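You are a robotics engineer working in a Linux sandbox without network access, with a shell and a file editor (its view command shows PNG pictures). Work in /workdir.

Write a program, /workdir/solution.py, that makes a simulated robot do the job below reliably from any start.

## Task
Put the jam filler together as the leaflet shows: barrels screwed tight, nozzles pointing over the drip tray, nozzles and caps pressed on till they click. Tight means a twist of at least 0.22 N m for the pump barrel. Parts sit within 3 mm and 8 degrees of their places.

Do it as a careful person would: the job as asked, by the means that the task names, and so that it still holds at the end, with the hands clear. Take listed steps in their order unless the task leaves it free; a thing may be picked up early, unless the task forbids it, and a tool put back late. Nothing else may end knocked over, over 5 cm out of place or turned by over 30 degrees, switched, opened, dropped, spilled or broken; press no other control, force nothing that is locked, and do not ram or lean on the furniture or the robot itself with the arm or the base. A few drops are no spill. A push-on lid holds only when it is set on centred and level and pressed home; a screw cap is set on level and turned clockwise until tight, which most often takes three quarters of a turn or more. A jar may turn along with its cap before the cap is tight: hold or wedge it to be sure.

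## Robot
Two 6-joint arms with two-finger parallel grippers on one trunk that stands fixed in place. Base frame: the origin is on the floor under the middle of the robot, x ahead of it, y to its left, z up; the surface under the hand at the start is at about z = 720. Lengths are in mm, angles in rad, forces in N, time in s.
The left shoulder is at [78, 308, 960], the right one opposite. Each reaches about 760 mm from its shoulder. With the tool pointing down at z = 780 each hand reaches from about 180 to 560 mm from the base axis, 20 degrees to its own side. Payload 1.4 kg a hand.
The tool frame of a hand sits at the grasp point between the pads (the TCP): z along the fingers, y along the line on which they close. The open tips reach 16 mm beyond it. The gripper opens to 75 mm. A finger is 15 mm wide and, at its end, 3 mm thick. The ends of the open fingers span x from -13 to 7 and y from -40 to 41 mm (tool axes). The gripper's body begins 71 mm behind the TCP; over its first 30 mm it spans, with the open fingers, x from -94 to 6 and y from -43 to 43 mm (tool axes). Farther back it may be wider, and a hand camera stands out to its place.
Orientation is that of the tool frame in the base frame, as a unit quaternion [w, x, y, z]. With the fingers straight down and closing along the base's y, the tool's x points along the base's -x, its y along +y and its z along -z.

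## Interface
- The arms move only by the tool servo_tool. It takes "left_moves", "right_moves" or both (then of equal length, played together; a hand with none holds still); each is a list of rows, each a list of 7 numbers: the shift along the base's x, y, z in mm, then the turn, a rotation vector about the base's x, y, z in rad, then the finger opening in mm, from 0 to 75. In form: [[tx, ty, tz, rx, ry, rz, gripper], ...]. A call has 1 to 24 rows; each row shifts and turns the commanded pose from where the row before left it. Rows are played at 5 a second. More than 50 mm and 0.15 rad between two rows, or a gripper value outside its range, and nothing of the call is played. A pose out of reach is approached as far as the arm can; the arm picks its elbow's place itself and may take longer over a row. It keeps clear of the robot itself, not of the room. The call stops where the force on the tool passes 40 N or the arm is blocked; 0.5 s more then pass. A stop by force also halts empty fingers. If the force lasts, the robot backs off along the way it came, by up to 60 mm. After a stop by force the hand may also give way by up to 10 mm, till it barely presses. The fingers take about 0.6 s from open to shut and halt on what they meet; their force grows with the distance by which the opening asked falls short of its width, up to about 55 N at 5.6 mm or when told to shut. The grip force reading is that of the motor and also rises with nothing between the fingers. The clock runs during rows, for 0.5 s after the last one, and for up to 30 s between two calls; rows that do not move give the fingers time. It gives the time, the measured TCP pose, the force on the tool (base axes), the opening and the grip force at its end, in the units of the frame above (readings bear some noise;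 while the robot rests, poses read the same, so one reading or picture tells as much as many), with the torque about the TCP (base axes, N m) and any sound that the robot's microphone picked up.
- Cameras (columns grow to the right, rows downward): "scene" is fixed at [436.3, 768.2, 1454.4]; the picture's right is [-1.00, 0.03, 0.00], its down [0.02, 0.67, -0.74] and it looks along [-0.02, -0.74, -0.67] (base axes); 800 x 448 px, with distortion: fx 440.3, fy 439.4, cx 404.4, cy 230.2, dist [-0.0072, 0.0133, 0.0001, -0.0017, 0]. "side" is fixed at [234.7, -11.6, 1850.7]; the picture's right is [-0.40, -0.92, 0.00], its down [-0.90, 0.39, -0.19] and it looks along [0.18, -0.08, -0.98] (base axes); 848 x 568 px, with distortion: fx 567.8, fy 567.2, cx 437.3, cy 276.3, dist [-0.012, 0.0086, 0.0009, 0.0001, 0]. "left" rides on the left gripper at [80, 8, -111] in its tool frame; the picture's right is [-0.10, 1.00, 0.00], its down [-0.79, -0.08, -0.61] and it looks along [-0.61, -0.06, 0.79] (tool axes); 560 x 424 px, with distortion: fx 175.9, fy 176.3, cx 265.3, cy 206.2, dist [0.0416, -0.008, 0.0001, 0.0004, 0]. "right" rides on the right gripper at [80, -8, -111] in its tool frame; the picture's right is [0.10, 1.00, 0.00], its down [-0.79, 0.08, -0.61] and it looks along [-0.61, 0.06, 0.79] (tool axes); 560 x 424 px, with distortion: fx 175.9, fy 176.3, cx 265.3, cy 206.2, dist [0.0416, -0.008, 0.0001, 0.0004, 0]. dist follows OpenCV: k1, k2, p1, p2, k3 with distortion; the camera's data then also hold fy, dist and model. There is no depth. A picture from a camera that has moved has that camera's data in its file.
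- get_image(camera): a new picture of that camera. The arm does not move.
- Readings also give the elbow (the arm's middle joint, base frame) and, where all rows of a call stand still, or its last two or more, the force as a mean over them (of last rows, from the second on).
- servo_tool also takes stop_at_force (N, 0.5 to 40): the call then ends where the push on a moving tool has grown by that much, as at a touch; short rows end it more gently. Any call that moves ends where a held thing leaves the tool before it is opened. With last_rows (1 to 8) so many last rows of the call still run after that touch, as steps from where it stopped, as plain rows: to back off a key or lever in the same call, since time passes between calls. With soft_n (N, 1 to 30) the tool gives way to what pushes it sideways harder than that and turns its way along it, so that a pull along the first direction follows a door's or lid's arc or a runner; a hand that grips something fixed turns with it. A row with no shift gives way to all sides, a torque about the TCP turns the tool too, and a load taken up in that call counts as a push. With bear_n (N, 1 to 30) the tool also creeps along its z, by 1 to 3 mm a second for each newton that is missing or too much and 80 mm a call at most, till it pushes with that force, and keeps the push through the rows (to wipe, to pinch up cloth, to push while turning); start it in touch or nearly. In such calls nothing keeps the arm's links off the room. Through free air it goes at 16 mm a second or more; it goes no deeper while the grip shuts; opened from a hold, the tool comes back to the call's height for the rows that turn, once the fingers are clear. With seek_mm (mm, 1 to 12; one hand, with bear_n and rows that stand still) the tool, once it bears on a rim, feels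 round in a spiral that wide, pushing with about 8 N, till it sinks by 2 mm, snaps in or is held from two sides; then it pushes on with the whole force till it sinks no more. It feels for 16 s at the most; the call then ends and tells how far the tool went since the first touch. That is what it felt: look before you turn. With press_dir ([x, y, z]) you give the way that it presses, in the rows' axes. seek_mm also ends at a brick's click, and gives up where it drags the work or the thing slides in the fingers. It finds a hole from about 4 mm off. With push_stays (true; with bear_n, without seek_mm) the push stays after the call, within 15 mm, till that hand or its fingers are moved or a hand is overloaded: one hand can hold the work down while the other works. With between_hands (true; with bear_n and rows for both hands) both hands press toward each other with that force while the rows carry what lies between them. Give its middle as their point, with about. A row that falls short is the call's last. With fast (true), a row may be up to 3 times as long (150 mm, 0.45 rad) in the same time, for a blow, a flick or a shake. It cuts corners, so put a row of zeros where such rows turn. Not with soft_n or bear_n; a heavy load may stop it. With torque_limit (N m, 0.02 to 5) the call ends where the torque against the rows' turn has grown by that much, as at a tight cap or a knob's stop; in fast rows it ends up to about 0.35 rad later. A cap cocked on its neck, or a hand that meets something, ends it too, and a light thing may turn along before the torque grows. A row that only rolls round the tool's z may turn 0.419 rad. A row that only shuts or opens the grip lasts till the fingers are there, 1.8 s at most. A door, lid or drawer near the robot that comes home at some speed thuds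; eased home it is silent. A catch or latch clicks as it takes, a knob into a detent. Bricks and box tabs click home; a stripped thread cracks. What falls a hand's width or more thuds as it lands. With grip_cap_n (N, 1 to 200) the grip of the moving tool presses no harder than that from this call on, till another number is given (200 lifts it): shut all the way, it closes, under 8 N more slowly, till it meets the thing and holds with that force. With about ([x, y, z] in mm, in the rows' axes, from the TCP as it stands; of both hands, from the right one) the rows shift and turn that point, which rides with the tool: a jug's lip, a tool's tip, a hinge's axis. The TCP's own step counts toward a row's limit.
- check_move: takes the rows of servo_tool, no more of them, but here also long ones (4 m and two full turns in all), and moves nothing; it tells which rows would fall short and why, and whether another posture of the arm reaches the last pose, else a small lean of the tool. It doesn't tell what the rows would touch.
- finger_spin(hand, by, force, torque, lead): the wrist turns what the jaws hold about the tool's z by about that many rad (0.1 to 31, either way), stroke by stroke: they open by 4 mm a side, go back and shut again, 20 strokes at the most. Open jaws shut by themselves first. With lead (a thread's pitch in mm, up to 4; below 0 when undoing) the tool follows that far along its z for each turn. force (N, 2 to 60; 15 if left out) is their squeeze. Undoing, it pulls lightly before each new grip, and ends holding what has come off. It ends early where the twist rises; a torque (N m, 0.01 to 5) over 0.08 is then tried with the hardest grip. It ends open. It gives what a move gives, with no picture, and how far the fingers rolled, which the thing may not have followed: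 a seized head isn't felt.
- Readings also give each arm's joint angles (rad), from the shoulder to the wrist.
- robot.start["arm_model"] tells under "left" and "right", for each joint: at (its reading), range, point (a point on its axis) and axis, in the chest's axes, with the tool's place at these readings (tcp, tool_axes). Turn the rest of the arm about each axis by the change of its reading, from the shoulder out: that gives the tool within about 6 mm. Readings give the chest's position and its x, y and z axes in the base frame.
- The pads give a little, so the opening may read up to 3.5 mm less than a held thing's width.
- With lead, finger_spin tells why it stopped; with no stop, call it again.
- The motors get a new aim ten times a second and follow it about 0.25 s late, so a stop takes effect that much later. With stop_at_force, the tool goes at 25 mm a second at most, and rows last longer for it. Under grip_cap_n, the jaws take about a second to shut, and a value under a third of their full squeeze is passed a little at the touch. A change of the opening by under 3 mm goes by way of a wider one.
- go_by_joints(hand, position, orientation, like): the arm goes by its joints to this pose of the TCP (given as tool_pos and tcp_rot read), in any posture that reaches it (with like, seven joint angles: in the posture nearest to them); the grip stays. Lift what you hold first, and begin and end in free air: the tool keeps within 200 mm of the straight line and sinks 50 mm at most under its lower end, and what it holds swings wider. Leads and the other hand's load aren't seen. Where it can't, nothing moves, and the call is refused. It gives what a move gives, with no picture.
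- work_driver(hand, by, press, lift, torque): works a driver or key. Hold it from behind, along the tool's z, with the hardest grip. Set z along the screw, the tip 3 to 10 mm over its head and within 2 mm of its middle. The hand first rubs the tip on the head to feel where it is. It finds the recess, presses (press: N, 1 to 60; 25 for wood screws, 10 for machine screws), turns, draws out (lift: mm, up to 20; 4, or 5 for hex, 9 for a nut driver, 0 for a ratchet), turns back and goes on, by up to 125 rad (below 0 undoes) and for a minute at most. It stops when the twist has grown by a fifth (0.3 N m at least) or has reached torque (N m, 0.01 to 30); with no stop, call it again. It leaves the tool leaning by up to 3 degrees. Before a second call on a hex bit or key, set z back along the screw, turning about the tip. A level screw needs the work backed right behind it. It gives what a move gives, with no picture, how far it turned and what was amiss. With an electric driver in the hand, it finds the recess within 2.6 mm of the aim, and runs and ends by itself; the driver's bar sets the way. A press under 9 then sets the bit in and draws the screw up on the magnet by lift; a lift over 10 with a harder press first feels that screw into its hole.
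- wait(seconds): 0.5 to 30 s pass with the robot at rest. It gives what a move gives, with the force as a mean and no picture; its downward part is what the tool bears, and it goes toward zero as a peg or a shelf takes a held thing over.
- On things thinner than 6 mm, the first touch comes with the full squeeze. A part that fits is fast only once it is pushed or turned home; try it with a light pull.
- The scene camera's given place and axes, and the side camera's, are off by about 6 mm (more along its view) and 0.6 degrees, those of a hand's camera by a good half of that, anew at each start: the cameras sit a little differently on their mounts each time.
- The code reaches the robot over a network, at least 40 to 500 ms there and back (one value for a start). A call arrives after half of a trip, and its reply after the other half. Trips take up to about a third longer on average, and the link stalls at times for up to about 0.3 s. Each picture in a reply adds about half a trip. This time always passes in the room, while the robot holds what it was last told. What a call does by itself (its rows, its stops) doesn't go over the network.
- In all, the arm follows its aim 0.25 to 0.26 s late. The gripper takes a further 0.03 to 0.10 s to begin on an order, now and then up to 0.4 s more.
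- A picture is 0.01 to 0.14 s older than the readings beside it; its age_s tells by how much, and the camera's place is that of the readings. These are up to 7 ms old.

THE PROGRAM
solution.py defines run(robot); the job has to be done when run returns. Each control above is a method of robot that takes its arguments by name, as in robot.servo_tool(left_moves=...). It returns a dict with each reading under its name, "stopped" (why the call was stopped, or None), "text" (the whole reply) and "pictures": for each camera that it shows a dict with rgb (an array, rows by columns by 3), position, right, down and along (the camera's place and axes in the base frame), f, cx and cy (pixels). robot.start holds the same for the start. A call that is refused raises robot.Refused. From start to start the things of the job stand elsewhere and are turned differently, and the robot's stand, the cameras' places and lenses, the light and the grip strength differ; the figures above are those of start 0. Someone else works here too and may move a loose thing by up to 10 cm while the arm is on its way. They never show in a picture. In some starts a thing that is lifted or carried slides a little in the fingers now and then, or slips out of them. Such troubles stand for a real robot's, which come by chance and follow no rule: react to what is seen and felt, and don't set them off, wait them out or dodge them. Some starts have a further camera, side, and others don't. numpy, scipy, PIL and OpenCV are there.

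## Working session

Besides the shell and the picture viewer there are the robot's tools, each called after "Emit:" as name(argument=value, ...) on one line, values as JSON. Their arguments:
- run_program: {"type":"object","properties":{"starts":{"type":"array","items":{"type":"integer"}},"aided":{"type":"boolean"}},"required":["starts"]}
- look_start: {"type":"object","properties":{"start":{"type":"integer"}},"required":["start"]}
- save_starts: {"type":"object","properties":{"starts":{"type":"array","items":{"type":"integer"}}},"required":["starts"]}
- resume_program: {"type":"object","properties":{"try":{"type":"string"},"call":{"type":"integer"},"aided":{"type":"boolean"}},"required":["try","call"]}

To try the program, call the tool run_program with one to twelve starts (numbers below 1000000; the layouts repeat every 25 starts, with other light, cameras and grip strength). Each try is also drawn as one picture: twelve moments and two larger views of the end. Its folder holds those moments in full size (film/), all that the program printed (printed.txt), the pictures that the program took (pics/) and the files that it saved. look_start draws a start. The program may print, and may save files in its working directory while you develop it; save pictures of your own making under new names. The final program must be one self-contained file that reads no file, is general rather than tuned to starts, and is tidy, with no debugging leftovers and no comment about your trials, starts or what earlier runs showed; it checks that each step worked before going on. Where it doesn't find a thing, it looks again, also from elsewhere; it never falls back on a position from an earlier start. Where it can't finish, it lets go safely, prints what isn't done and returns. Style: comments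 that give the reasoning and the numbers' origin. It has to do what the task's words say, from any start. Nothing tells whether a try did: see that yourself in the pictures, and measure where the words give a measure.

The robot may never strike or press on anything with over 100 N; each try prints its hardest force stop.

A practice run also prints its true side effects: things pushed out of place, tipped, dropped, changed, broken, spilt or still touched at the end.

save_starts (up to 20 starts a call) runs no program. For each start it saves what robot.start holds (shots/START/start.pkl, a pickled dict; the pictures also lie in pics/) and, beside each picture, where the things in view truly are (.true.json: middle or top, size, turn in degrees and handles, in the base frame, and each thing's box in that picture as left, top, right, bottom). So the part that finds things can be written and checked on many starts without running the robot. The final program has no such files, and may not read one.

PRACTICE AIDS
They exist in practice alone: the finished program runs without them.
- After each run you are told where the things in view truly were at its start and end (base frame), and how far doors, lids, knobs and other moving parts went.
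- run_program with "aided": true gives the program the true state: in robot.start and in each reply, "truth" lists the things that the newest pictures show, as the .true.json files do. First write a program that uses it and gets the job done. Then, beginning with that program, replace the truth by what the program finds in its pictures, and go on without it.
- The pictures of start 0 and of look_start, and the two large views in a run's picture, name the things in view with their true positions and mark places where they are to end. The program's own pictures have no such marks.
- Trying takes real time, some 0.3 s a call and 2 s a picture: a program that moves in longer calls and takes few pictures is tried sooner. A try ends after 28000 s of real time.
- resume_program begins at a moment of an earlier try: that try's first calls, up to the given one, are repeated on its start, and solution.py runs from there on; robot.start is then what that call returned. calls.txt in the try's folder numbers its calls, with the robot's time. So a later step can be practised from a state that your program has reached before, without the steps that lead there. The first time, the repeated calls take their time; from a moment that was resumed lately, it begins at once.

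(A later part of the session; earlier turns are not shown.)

```bash
cd /workdir; ls; cp -r src src023; wc -l src/*.py; cat src/m1_kin.py src/m2_shapes.py
```

```text
dev
pics
runs
shots
solution.py
src
src018
src020
start0
   145 src/m1_kin.py
   313 src/m2_shapes.py
   485 src/m3_world.py
   137 src/m4_find.py
   255 src/m5_plan.py
   190 src/m6_arms.py
   242 src/m7_sight.py
   402 src/m8_job.py
  2169 total
import cv2
import numpy as np
from scipy.spatial.transform import Rotation

HANDS = ("left", "right")
UP = np.array([0.0, 0.0, 1.0])
TABLE = 720.0                       # height of the work surface, from the task


# --------------------------------------------------------------------------
# Rigid motions, as 4 x 4 matrices (stacks of them where that saves loops)
# --------------------------------------------------------------------------

def turn(axis, angle):
    """Rotation about the x (0), y (1) or z (2) axis."""
    angle = np.asarray(angle, float)
    i, j = (axis + 1) % 3, (axis + 2) % 3
    out = np.zeros(angle.shape + (4, 4))
    out[..., axis, axis] = out[..., 3, 3] = 1
    out[..., i, i] = out[..., j, j] = np.cos(angle)
    out[..., j, i] = np.sin(angle)
    out[..., i, j] = -np.sin(angle)
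    return out


def shift(x, y=None, z=None):
    v = np.asarray(x, float) if y is None else np.stack(np.broadcast_arrays(x, y, z), -1)
    out = np.zeros(v.shape[:-1] + (4, 4)) + np.eye(4)
    out[..., :3, 3] = v
    return out


def motion(step):
    """The motion of a shift (3 numbers) and a rotation vector (3 more)."""
    out = shift(step[:3])
    out[:3, :3] = cv2.Rodrigues(np.array(step[3:6], float))[0]
    return out


def between(a, b):
    """Shift and rotation vector, in the outer frame's axes, that take pose a to pose b."""
    spin = Rotation.from_matrix(b[..., :3, :3] @ np.swapaxes(a[..., :3, :3], -1, -2))
    return np.concatenate([b[..., :3, 3] - a[..., :3, 3], spin.as_rotvec()], -1)


def stepped(pose, step):
    """The pose shifted, and turned about its own origin, in the outer frame's axes."""
    out = pose.copy()
    out[:3, :3] = motion(step)[:3, :3] @ pose[:3, :3]
    out[:3, 3] += step[:3]
    return out


def inv(pose):
    return np.linalg.inv(pose)


def apply(pose, points):
    return np.asarray(points, float) @ np.swapaxes(pose[..., :3, :3], -1, -2) + (
        pose[:3, 3] if pose.ndim == 2 else pose[..., None, :3, 3])


def yaw_of(pose):
    return np.arctan2(pose[..., 1, 0], pose[..., 0, 0])


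def lean_of(pose):
    return float(np.arccos(np.clip(pose[2, 2], -1, 1)))


def wrap(angle):
    return (angle + np.pi) % (2 * np.pi) - np.pi


def norm(v):
    return np.linalg.norm(v, axis=-1)


DOWN = np.diag([-1.0, 1.0, -1.0, 1.0])


def tool(heading, tilt):
    """Fingers leaning by tilt from straight down toward heading; they close on a level line."""
    return turn(2, heading) @ turn(1, -np.asarray(tilt)) @ DOWN


# --------------------------------------------------------------------------
# Arm kinematics. The lengths and joint ranges are those of robot.start["arm_model"].
# --------------------------------------------------------------------------

SIDE = {"left": 1.0, "right": -1.0}
UPPER, FORE, WRIST = 264.0, (245.0, 60.0), 74.0
WRIST_TO_TCP = np.array([44.0, 0.0, 166.3])
JOINT_LOW = np.array([-2.583, -1.536, 0.035, -1.536, 0.035, -2.059])
JOINT_HIGH = np.array([3.019, 2.059, 3.054, 1.536, 3.107, 2.059])
JOINT_AXES = (2, 1, 1, 1, 0, 2)


def shoulder(hand):
    return np.array([60.0, 300.0 * SIDE[hand], 960.0])


def chain(hand, q):
    """The frames of the six joints, and last that of the tool."""
    s, q = SIDE[hand], np.asarray(q, float)
    steps = ((shoulder(hand), -s * q[..., 0]), ((20, 0, 0), q[..., 1]),
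             ((0, 0, UPPER), q[..., 2] - np.pi / 2), ((FORE[0], 0, FORE[1]), q[..., 3] - np.pi / 2),
             ((0, 0, -WRIST), s * (q[..., 4] - np.pi / 2)), ((0, 0, 0), s * q[..., 5]))
    frames = [np.eye(4)]
    for axis, (offset, angle) in zip(JOINT_AXES, steps):
        frames.append(frames[-1] @ shift(offset) @ turn(axis, angle))
    return frames[1:] + [frames[-1] @ DOWN @ shift(WRIST_TO_TCP)]


def forward(hand, q):
    return chain(hand, q)[-1]


def joint_lines(hand, frames):
    """A point on each joint's axis, and the axis."""
    s = SIDE[hand]
    axes = [f[..., :3, a] * k for f, a, k in zip(frames, JOINT_AXES, (-s, 1, 1, 1, s, s))]
    return np.stack([f[..., :3, 3] for f in frames[:6]], -2), np.stack(axes, -2)


def inverse(hand, pose):
    """Joint angles with the elbow up, and how far (rad) they keep from every limit."""
    s = SIDE[hand]
    wrist = pose[..., :3, 3] - pose[..., :3, :3] @ WRIST_TO_TCP - shoulder(hand)
    swing = np.arctan2(wrist[..., 1], wrist[..., 0])
    m = turn(2, -swing) @ pose @ DOWN
    pitch = np.arctan2(m[..., 0, 2], m[..., 2, 2])
    u = np.hypot(wrist[..., 0], wrist[..., 1]) - 20 + WRIST * np.sin(pitch)
    z = wrist[..., 2] + WRIST * np.cos(pitch)
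    fore = np.hypot(*FORE)
    cos = (u * u + z * z - UPPER ** 2 - fore ** 2) / (2 * UPPER * fore)
    bend = np.arccos(np.clip(cos, -1, 1))
    q2 = np.arctan2(u, z) - np.arctan2(fore * np.sin(bend), UPPER + fore * np.cos(bend))
    q3 = bend + np.arctan2(FORE[1], FORE[0])
    q = np.stack([-s * swing, q2, q3, pitch - q2 - q3 + np.pi,
                  np.pi / 2 - s * np.arcsin(np.clip(m[..., 1, 2], -1, 1)),
                  s * np.arctan2(m[..., 1, 0], m[..., 1, 1])], -1)
    # A nearly straight elbow is a limit too: there small steps of the tool need large ones of the joints.
    room = np.minimum(np.minimum(q - JOINT_LOW, JOINT_HIGH - q).min(-1), bend - 0.2)
    return q, np.where(cos > 1, 0.8 - cos, room)
from m1_kin import *  #DEV
import sys  #DEV
from functools import cached_property
from scipy.spatial import ConvexHull


# --------------------------------------------------------------------------
# What the things look like. All sizes are measured from pictures of them.
# --------------------------------------------------------------------------

# For each paint, the change of colour on entering it from something grey. The three colours' rows are nearly
# at right angles to the colour itself, so shading on the part hardly shifts its edge. Steel mirrors the room,
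# so any change counts there.
RED, GREEN, BLUE, DARK, LIGHT, STEEL = range(6)
PAINTS = np.array([[0.33, -0.45, -0.47], [-0.53, 0.46, -0.50], [-0.66, -0.30, 0.42],
                   [-1 / 3] * 3, [1 / 3] * 3, [0, 0, 0]], np.float32)


def circle(r, z, n=8):
    a = np.arange(n) * 2 * np.pi / n
    return np.column_stack([r * np.cos(a), r * np.sin(a), np.full(n, z)])


class Shape:
    """Edges to look for, spots of known colour, and solids that hide things and are in the way."""

    def __init__(self, paint=STEEL):
        self.paint = paint
        self.edges = np.zeros((0, 20))
        self.tubes, self.hulls = [], []
        self.spots = np.zeros((0, 3))
        self.corners = np.zeros((0, 3))
        self.labels = []  #DEV

    def edge(self, paint, points, along, step, faces=(0, 0), radius=0.0, slope=0.0, side=0,
             trust=1.0, crease=0.0, sink=0.0):
        """Points of an edge between two faces or, with side, of the outline of a rod of that radius.

        An edge counts by trust where it is an outline. Where both its faces show it counts by crease,
        and seems sunk into the material by its rounding.
        """
        n = len(points)
        vectors = [np.broadcast_to(v, (n, 3)) for v in (points, along, *faces)]
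        numbers = [np.broadcast_to(v, n) for v in (radius, slope, side, step, paint, trust, crease, sink)]
        f = sys._getframe(1); names = []  #DEV
        while f.f_code.co_name in ("line", "rim", "flanks", "tube", "box"): names.append(f.f_code.co_name); f = f.f_back  #DEV
        self.labels += [f"{f.f_lineno}:{names[0] if names else ''} z{np.mean(np.asarray(points)[:, 2]):.0f} " + (f"r{np.ptp(np.asarray(points)[:, 0]) / 2:.0f}" if names[:1] == ["rim"] else f"r{np.mean(radius):.0f}" if side else str(np.round(faces[1])))] * n  #DEV
        self.edges = np.vstack([self.edges, np.column_stack(vectors + numbers)])

    def line(self, paint, a, b, faces, **more):
        a, b = np.array(a, float), np.array(b, float)
        n = max(2, int(norm(b - a) / 5))
        t = np.arange(1, n + 1)[:, None] / (n + 1)
        self.edge(paint, a + t * (b - a), (b - a) / norm(b - a), norm(b - a) / n, faces, **more)

    def rim(self, paint, r, z, up=1, out=1, at=(0, 0), radius=0.0, **more):
        """A level circle between a face that looks up (or down) and a wall that looks out (or in)."""
        n = int(12 + r)
        a = (np.arange(n) + 0.5) * 2 * np.pi / n
        radial = np.column_stack([np.cos(a), np.sin(a), 0 * a])
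        self.edge(paint, (r - out * radius) * radial + (*at, z - up * radius), np.cross(UP, radial),
                  2 * np.pi * r / n, (up * UP, out * radial), radius, **more)

    def flanks(self, paint, a, b, r0, r1=None, **more):
        a, b, r1 = np.array(a, float), np.array(b, float), r0 if r1 is None else r1
        length = norm(b - a)
        n = max(1, int(length / 4))
        t = np.arange(1, n + 1) / (n + 1)
        for side in (-1, 1):
            self.edge(paint, a + t[:, None] * (b - a), (b - a) / length, length / n,
                      radius=r0 + t * (r1 - r0), slope=(r1 - r0) / length, side=side, **more)

    def tube(self, paint, r, z0, z1, bore=0.0, at=(0, 0), show="top side foot", radius=0.0, **more):
        self.tubes.append((*at, bore, r, z0, z1))
        self.corners = np.vstack([self.corners] + [
            (at[0] + r * np.cos(a), at[1] + r * np.sin(a), z)
            for a in np.arange(12) * np.pi / 6 for z in (z0, z1)])
        if "top" in show:
            self.rim(paint, r, z1, at=at, radius=radius, **more)
        if "foot" in show:
            self.rim(paint, r, z0, up=-1, at=at, radius=min(radius, 1.0), **more)
        if "side" in show:
            self.flanks(paint, (*at, z0), (*at, z1), r, **more)

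    def hull(self, points):
        self.hulls.append(np.unique(ConvexHull(points).equations.round(6), axis=0))
        self.corners = np.vstack([self.corners, points])

    def box(self, paint, xs, ys, zs, show="", radius=0.0, **more):
        self.hull([(x, y, z) for x in xs for y in ys for z in zs])
        x0, x1, y0, y1 = xs[0] + radius, xs[1] - radius, ys[0] + radius, ys[1] - radius
        sides = (((x0, y0), (x1, y0), (0, -1, 0)), ((x0, y1), (x1, y1), (0, 1, 0)),
                 ((x0, y0), (x0, y1), (-1, 0, 0)), ((x1, y0), (x1, y1), (1, 0, 0)))
        for name, z, face in (("top", zs[1] - radius, UP), ("foot", zs[0] + radius, -UP)):
            for a, b, normal in sides if name in show else ():
                self.line(paint, (*a, z), (*b, z), (face, np.array(normal)), radius=radius, **more)

    @cached_property
    def ball(self):
        """The middle and radius of a ball round the solids."""
        middle = (self.corners.min(0) + self.corners.max(0)) / 2
        return middle, norm(self.corners - middle).max() + 2

    def outline(self, eye):
        """For an eye in the shape's frame: the edge points, their tangents and outward normals,
        paints and weights, and which of them are outline rather than crease."""
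        e = self.edges
        centre, along, face1, face2 = e[:, 0:3], e[:, 3:6], e[:, 6:9], e[:, 9:12]
        radius, slope, side, _, paint, trust, crease, sink = e[:, 12:].T
        sight = eye - centre
        height = (sight * along).sum(1)
        toward = sight - height[:, None] * along
        distance = norm(toward) + 1e-9
        toward /= distance[:, None]
        across = np.cross(along, toward)
        shown = np.where(side != 0, 1, ((sight * face1).sum(1) > 0) * 1 + ((sight * face2).sum(1) > 0))
        side = np.where(side != 0, side, np.sign((across * (face1 + face2)).sum(1)))
        cos = np.clip((radius + slope * height) / distance, -1, 1)
        out = cos[:, None] * toward + (side * np.sqrt(1 - cos * cos))[:, None] * across
        both = (shown == 2)[:, None]
        points = centre + np.where(both, (radius - sink)[:, None] * (face1 + face2), radius[:, None] * out)
        return (points, along + slope[:, None] * out, np.where(both, face2 - face1, out),
                paint.astype(int), np.choose(shown, (0, trust, crease)), shown == 1)

    def hides(self, eye, points, skin=1.0):
        """Which points lie behind or inside the solids, these being thinner by skin."""
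        ray = points - eye
        ray[np.abs(ray) < 1e-9] = 1e-9
        hit = np.zeros(len(points), bool)
        flat = (ray[:, :2] ** 2).sum(1)
        for x, y, bore, r, z0, z1 in self.tubes:
            a, b = (z0 + skin - eye[2]) / ray[:, 2], (z1 - skin - eye[2]) / ray[:, 2]
            enter, leave = np.maximum(np.minimum(a, b), 0), np.minimum(np.maximum(a, b), 1)
            off = eye[:2] - (x, y)
            half = ray[:, :2] @ off
            near, first, last = (flat * t * t + 2 * half * t + off @ off
                                 for t in (np.clip(-half / flat, enter, leave), enter, leave))
            in_wall = (bore == 0) | (np.maximum(first, last) > (bore + skin) ** 2)
            hit |= (enter < leave) & (near < (r - skin) ** 2) & in_wall
        for planes in self.hulls:
            rate = ray @ planes[:, :3].T
            t = -(planes[:, :3] @ eye + planes[:, 3] + skin) / np.where(rate == 0, 1e-9, rate)
            hit |= np.where(rate < 0, t, 0).max(1).clip(0) < np.where(rate >= 0, t, 1).min(1).clip(None, 1)
        return hit

    def distance(self, points):
        """How far the points lie outside the solids (below zero: inside)."""
        gap = np.full(len(points), np.inf)
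        for x, y, bore, r, z0, z1 in self.tubes:
            rho = np.hypot(points[:, 0] - x, points[:, 1] - y)
            a = np.maximum(rho - r, bore - rho) if bore else rho - r
            b = np.maximum(points[:, 2] - z1, z0 - points[:, 2])
            gap = np.minimum(gap, np.where((a > 0) & (b > 0), np.hypot(a, b), np.maximum(a, b)))
        for planes in self.hulls:
            gap = np.minimum(gap, (points @ planes[:, :3].T + planes[:, 3]).max(1))
        return gap


# The filler's base has its origin on the table midway between the two necks, x away from the robot.
NECKS = ((0.0, 60.0), (0.0, -60.0))
NOZZLE_SOCKETS = ((-40.0, 22.0), (-40.0, -22.0))
HOPPER_SOCKET = (72.0, 0.0)
# The rack has its origin under the hopper.
NOZZLE_HOLDERS = ((-75.0, 55.0), (-75.0, -55.0))


def part_shapes():
    shapes = {}

    s = shapes["base"] = Shape(LIGHT)
    s.box(LIGHT, (-123.3, 108.5), (-99.5, 99.5), (0, 11.5), "top", radius=1, trust=0.3)
    s.box(LIGHT, (-57, 100), (-87.7, 87.7), (14, 44), "top", radius=2, crease=0.3, sink=1.2)
    for places, r, bore, top in ((NECKS, 16.5, 12.3, 66), (NOZZLE_SOCKETS, 10.6, 6.1, 58.3),
                                 ((HOPPER_SOCKET,), 22.3, 17, 64)):
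        for at in places:
            s.tube(STEEL, r, 44, top, bore, at, "top side", trust=0.25)
            s.rim(LIGHT, bore, top, out=-1, at=at, crease=0.7, sink=0.65)
    for y in (-60, 60):
        s.box(LIGHT, (-106, -71), (y - 3, y + 3), (14, 16.8), "top", trust=0.6)
    for x in (-118.5, -59):
        s.box(LIGHT, (x - 2.8, x + 2.8), (-29.5, 29.5), (14, 17), "top", trust=0.6)

    # What stands round the base and is only to be kept clear of: the walls, the leaflet, a tray of tarts.
    s = shapes["room"] = Shape()
    s.box(STEEL, (-600, 600), (-700, -620), (0, 900))
    s.box(STEEL, (470, 600), (-700, 900), (0, 900))
    s.hull([(x, y, z) for y in (-225, 250) for x, z in ((205, 0), (340, 265), (400, 265), (400, 0))])
    s.box(STEEL, (-250, 200), (590, 800), (0, 35))

    s = shapes["rack"] = Shape(RED)         # it is told by the nozzles that stand in it
    s.spots = np.array([(x + a, y + b, 34.0) for x, y in NOZZLE_HOLDERS for a in (-4, 4) for b in (-4, 4)])
    s.box(DARK, (-99.3, 40.3), (-85.8, 85.8), (-0.8, 6), "top foot", trust=0.4)
    s.tube(DARK, 21.6, 6, 30, show="")
    for at in NOZZLE_HOLDERS:
        s.tube(DARK, 10, 6, 22, at=at, show="")

    s = shapes["tray"] = Shape(DARK)
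    s.box(DARK, (-52, 52), (-22.8, 22.8), (0, 3), "foot")
    for sign in (-1, 1):
        s.box(DARK, sorted((52.5 * sign, 55 * sign)), (-25, 25), (2, 18))
        s.box(DARK, (-55, 55), sorted((22.5 * sign, 25 * sign)), (2, 18))
        s.line(DARK, (55 * sign, -22, 18), (55 * sign, 22, 18), (UP, (sign, 0, 0)))
        s.line(DARK, (-52, 25 * sign, 18), (52, 25 * sign, 18), (UP, (0, sign, 0)))
    s.spots = np.array([(x, y, 10.0) for x in (-45, -15, 15, 45) for y in (-16, 16)])

    s = shapes["nozzle"] = Shape(RED)
    s.tube(STEEL, 5, 0, 13, show="")
    s.tube(RED, 10.2, 13, 34)
    s.box(STEEL, (-63.5, -10), (-3.5, 3.5), (20.5, 27.5))
    s.flanks(STEEL, (-12, 0, 24), (-57, 0, 24), 3.7)
    s.spots = circle(5, 24, 5)

    s = shapes["valve"] = Shape(GREEN)
    s.tube(GREEN, 11.3, 0.3, 10, radius=0.7)
    s.tube(GREEN, 6.6, 10, 20, show="top side", radius=0.7)
    s.spots = circle(6, 7, 5)

    s = shapes["ring"] = Shape(RED)
    s.tube(RED, 22.8, 0, 8, 17.3, radius=1)
    s.rim(RED, 17.2, 8, out=-1, radius=1)
    s.rim(RED, 17.2, 0, up=-1, out=-1, radius=1)
    s.spots = circle(20, 4, 10)

    s = shapes["barrel"] = Shape()
    s.tube(STEEL, 23.2, 0, 17, 17, show="side foot", trust=0.4)
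    s.rim(DARK, 22.6, 17.9, trust=0, crease=0.6)
    s.tube(STEEL, 20.8, 17, 70, 17, show="side")
    s.rim(STEEL, 20.8, 70, trust=0.4)
    s.rim(LIGHT, 17.4, 70, out=-1, crease=1, sink=0.65)

    s = shapes["piston"] = Shape(BLUE)
    s.tube(BLUE, 16.2, 0, 15.7, radius=0.7)
    s.tube(STEEL, 7, 15.5, 74.6, show="top side")
    s.tube(STEEL, 4, 74.6, 98, show="side")
    s.spots = circle(12, 7)

    s = shapes["bar"] = Shape(RED)
    s.box(STEEL, (-75, 75), (-11, 11), (0, 8), "top", crease=0.5)
    s.box(STEEL, (-75, 75), (-10.8, 10.8), (0, 8), "foot", trust=0.4)
    s.box(RED, (-29.6, 29.6), (-10.2, 10.2), (8, 24), "top foot", radius=1)
    for x in (-60, 60):
        s.rim(LIGHT, 4.8, 8.2, out=-1, at=(x, 0), crease=1)
    s.spots = np.array([(x, y, 16.0) for x in (-24, -8, 8, 24) for y in (-5, 5)])

    s = shapes["cap"] = Shape(DARK)
    s.tube(DARK, 11.3, 0, 21.5, radius=3)
    s.spots = circle(5, 11, 5)

    s = shapes["hopper"] = Shape()
    s.tube(STEEL, 16.2, 0, 18.5, show="side foot")
    s.tube(STEEL, 24, 23, 33, show="")
    s.tube(STEEL, 35, 31, 42, show="")
    s.flanks(STEEL, (0, 0, 18.5), (0, 0, 41.5), 16.2, 45)
    s.tube(STEEL, 45, 41.5, 118, 42.5, crease=0.3)

    s = shapes["follower"] = Shape(GREEN)
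    s.tube(GREEN, 40.3, 0, 4.3, show="top foot")
    s.tube(GREEN, 4.9, 4, 43, show="side", trust=0.3)
    s.tube(GREEN, 8.4, 43, 59.6, radius=1.5)
    s.spots = circle(33, 2, 12)

    s = shapes["lid"] = Shape(BLUE)
    s.tube(BLUE, 38.2, 0, 7, show="foot")
    s.tube(BLUE, 47.7, 7, 11.5, show="top foot")
    s.tube(BLUE, 9.3, 11.5, 32, show="top side", trust=0.3)
    s.spots = circle(40, 9, 12)
    return shapes


# A finger, by levels along the tool's z: (z, how far it reaches back in x, its thickness).
# Its front is flat at x = 7 and its pad lies at half the opening.
FINGER = ((16, -6, 2.5), (14, -6.7, 2.5), (-2, -20.1, 4.3), (-20, -33.5, 9), (-34, -55, 15.3), (-58, -90, 25))


def gripper_shapes():
    shapes = {}
    for sign in (-1, 1):
        s = shapes["finger", sign] = Shape(DARK)
        for levels in (FINGER[:4], FINGER[3:]):
            s.hull([(x, sign * y, z) for z, back, thick in levels
                    for x in (8.5, back - 2) for y in (-1.3, thick + 2)])
        outer = [(7, sign * y, z) for y, z in ((2.0, 14), (4.8, -4), (8.3, -18), (15.3, -34), (21.8, -50))]
        inner = [(back, 0, z) for z, back, _ in FINGER[1:4]]
        for a, b in zip(outer, outer[1:]):
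            s.line(DARK, a, b, ((1, 0, 0), (0, sign, 0.3)))
        for a, b in zip(inner, inner[1:]):
            s.line(DARK, a, b, ((0, -sign, 0), (-0.7, 0, 0.7)))
    s = shapes["palm"] = Shape(DARK)
    s.box(DARK, (-94, 9), (-48, 48), (-90, -58))
    s.tube(DARK, 32, -190, -85, at=(-44, 0), show="")
    s.flanks(DARK, (-44, 0, -88), (-44, 0, -108), 28.17)
    for sign in (-1, 1):
        s.line(DARK, (-20, sign * 36.8, -85), (-55, sign * 36.8, -85), (-UP, (0, sign, 0)))

    # The links, in the frames of their joints, only as things in the way.
    s = shapes["upper arm"] = Shape()
    s.box(STEEL, (-45, 45), (-55, 55), (-45, UPPER + 45))
    s = shapes["forearm"] = Shape()
    s.box(STEEL, (-40, FORE[0] + 35), (-45, 45), (10, 100))
    s = shapes["wrist"] = Shape()
    s.box(STEEL, (-40, 100), (-40, 40), (-WRIST - 35, 35))
    s = shapes["trunk"] = Shape()           # the slab, its post and the arms' feet, with 10 mm to spare
    s.box(STEEL, (-88, 173), (-445, 445), (785, 866))
    s.tube(STEEL, 70, 0, 1300, show="")
    for hand in HANDS:
        s.tube(STEEL, 60, 860, 1000, at=shoulder(hand)[:2], show="")
    return shapes


SHAPES = {**part_shapes(), **gripper_shapes()}
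KINDS = list(SHAPES)
FIXTURES = ("base", "rack")
ROUND = ("valve", "ring", "barrel", "piston", "cap", "hopper", "follower", "lid")
```

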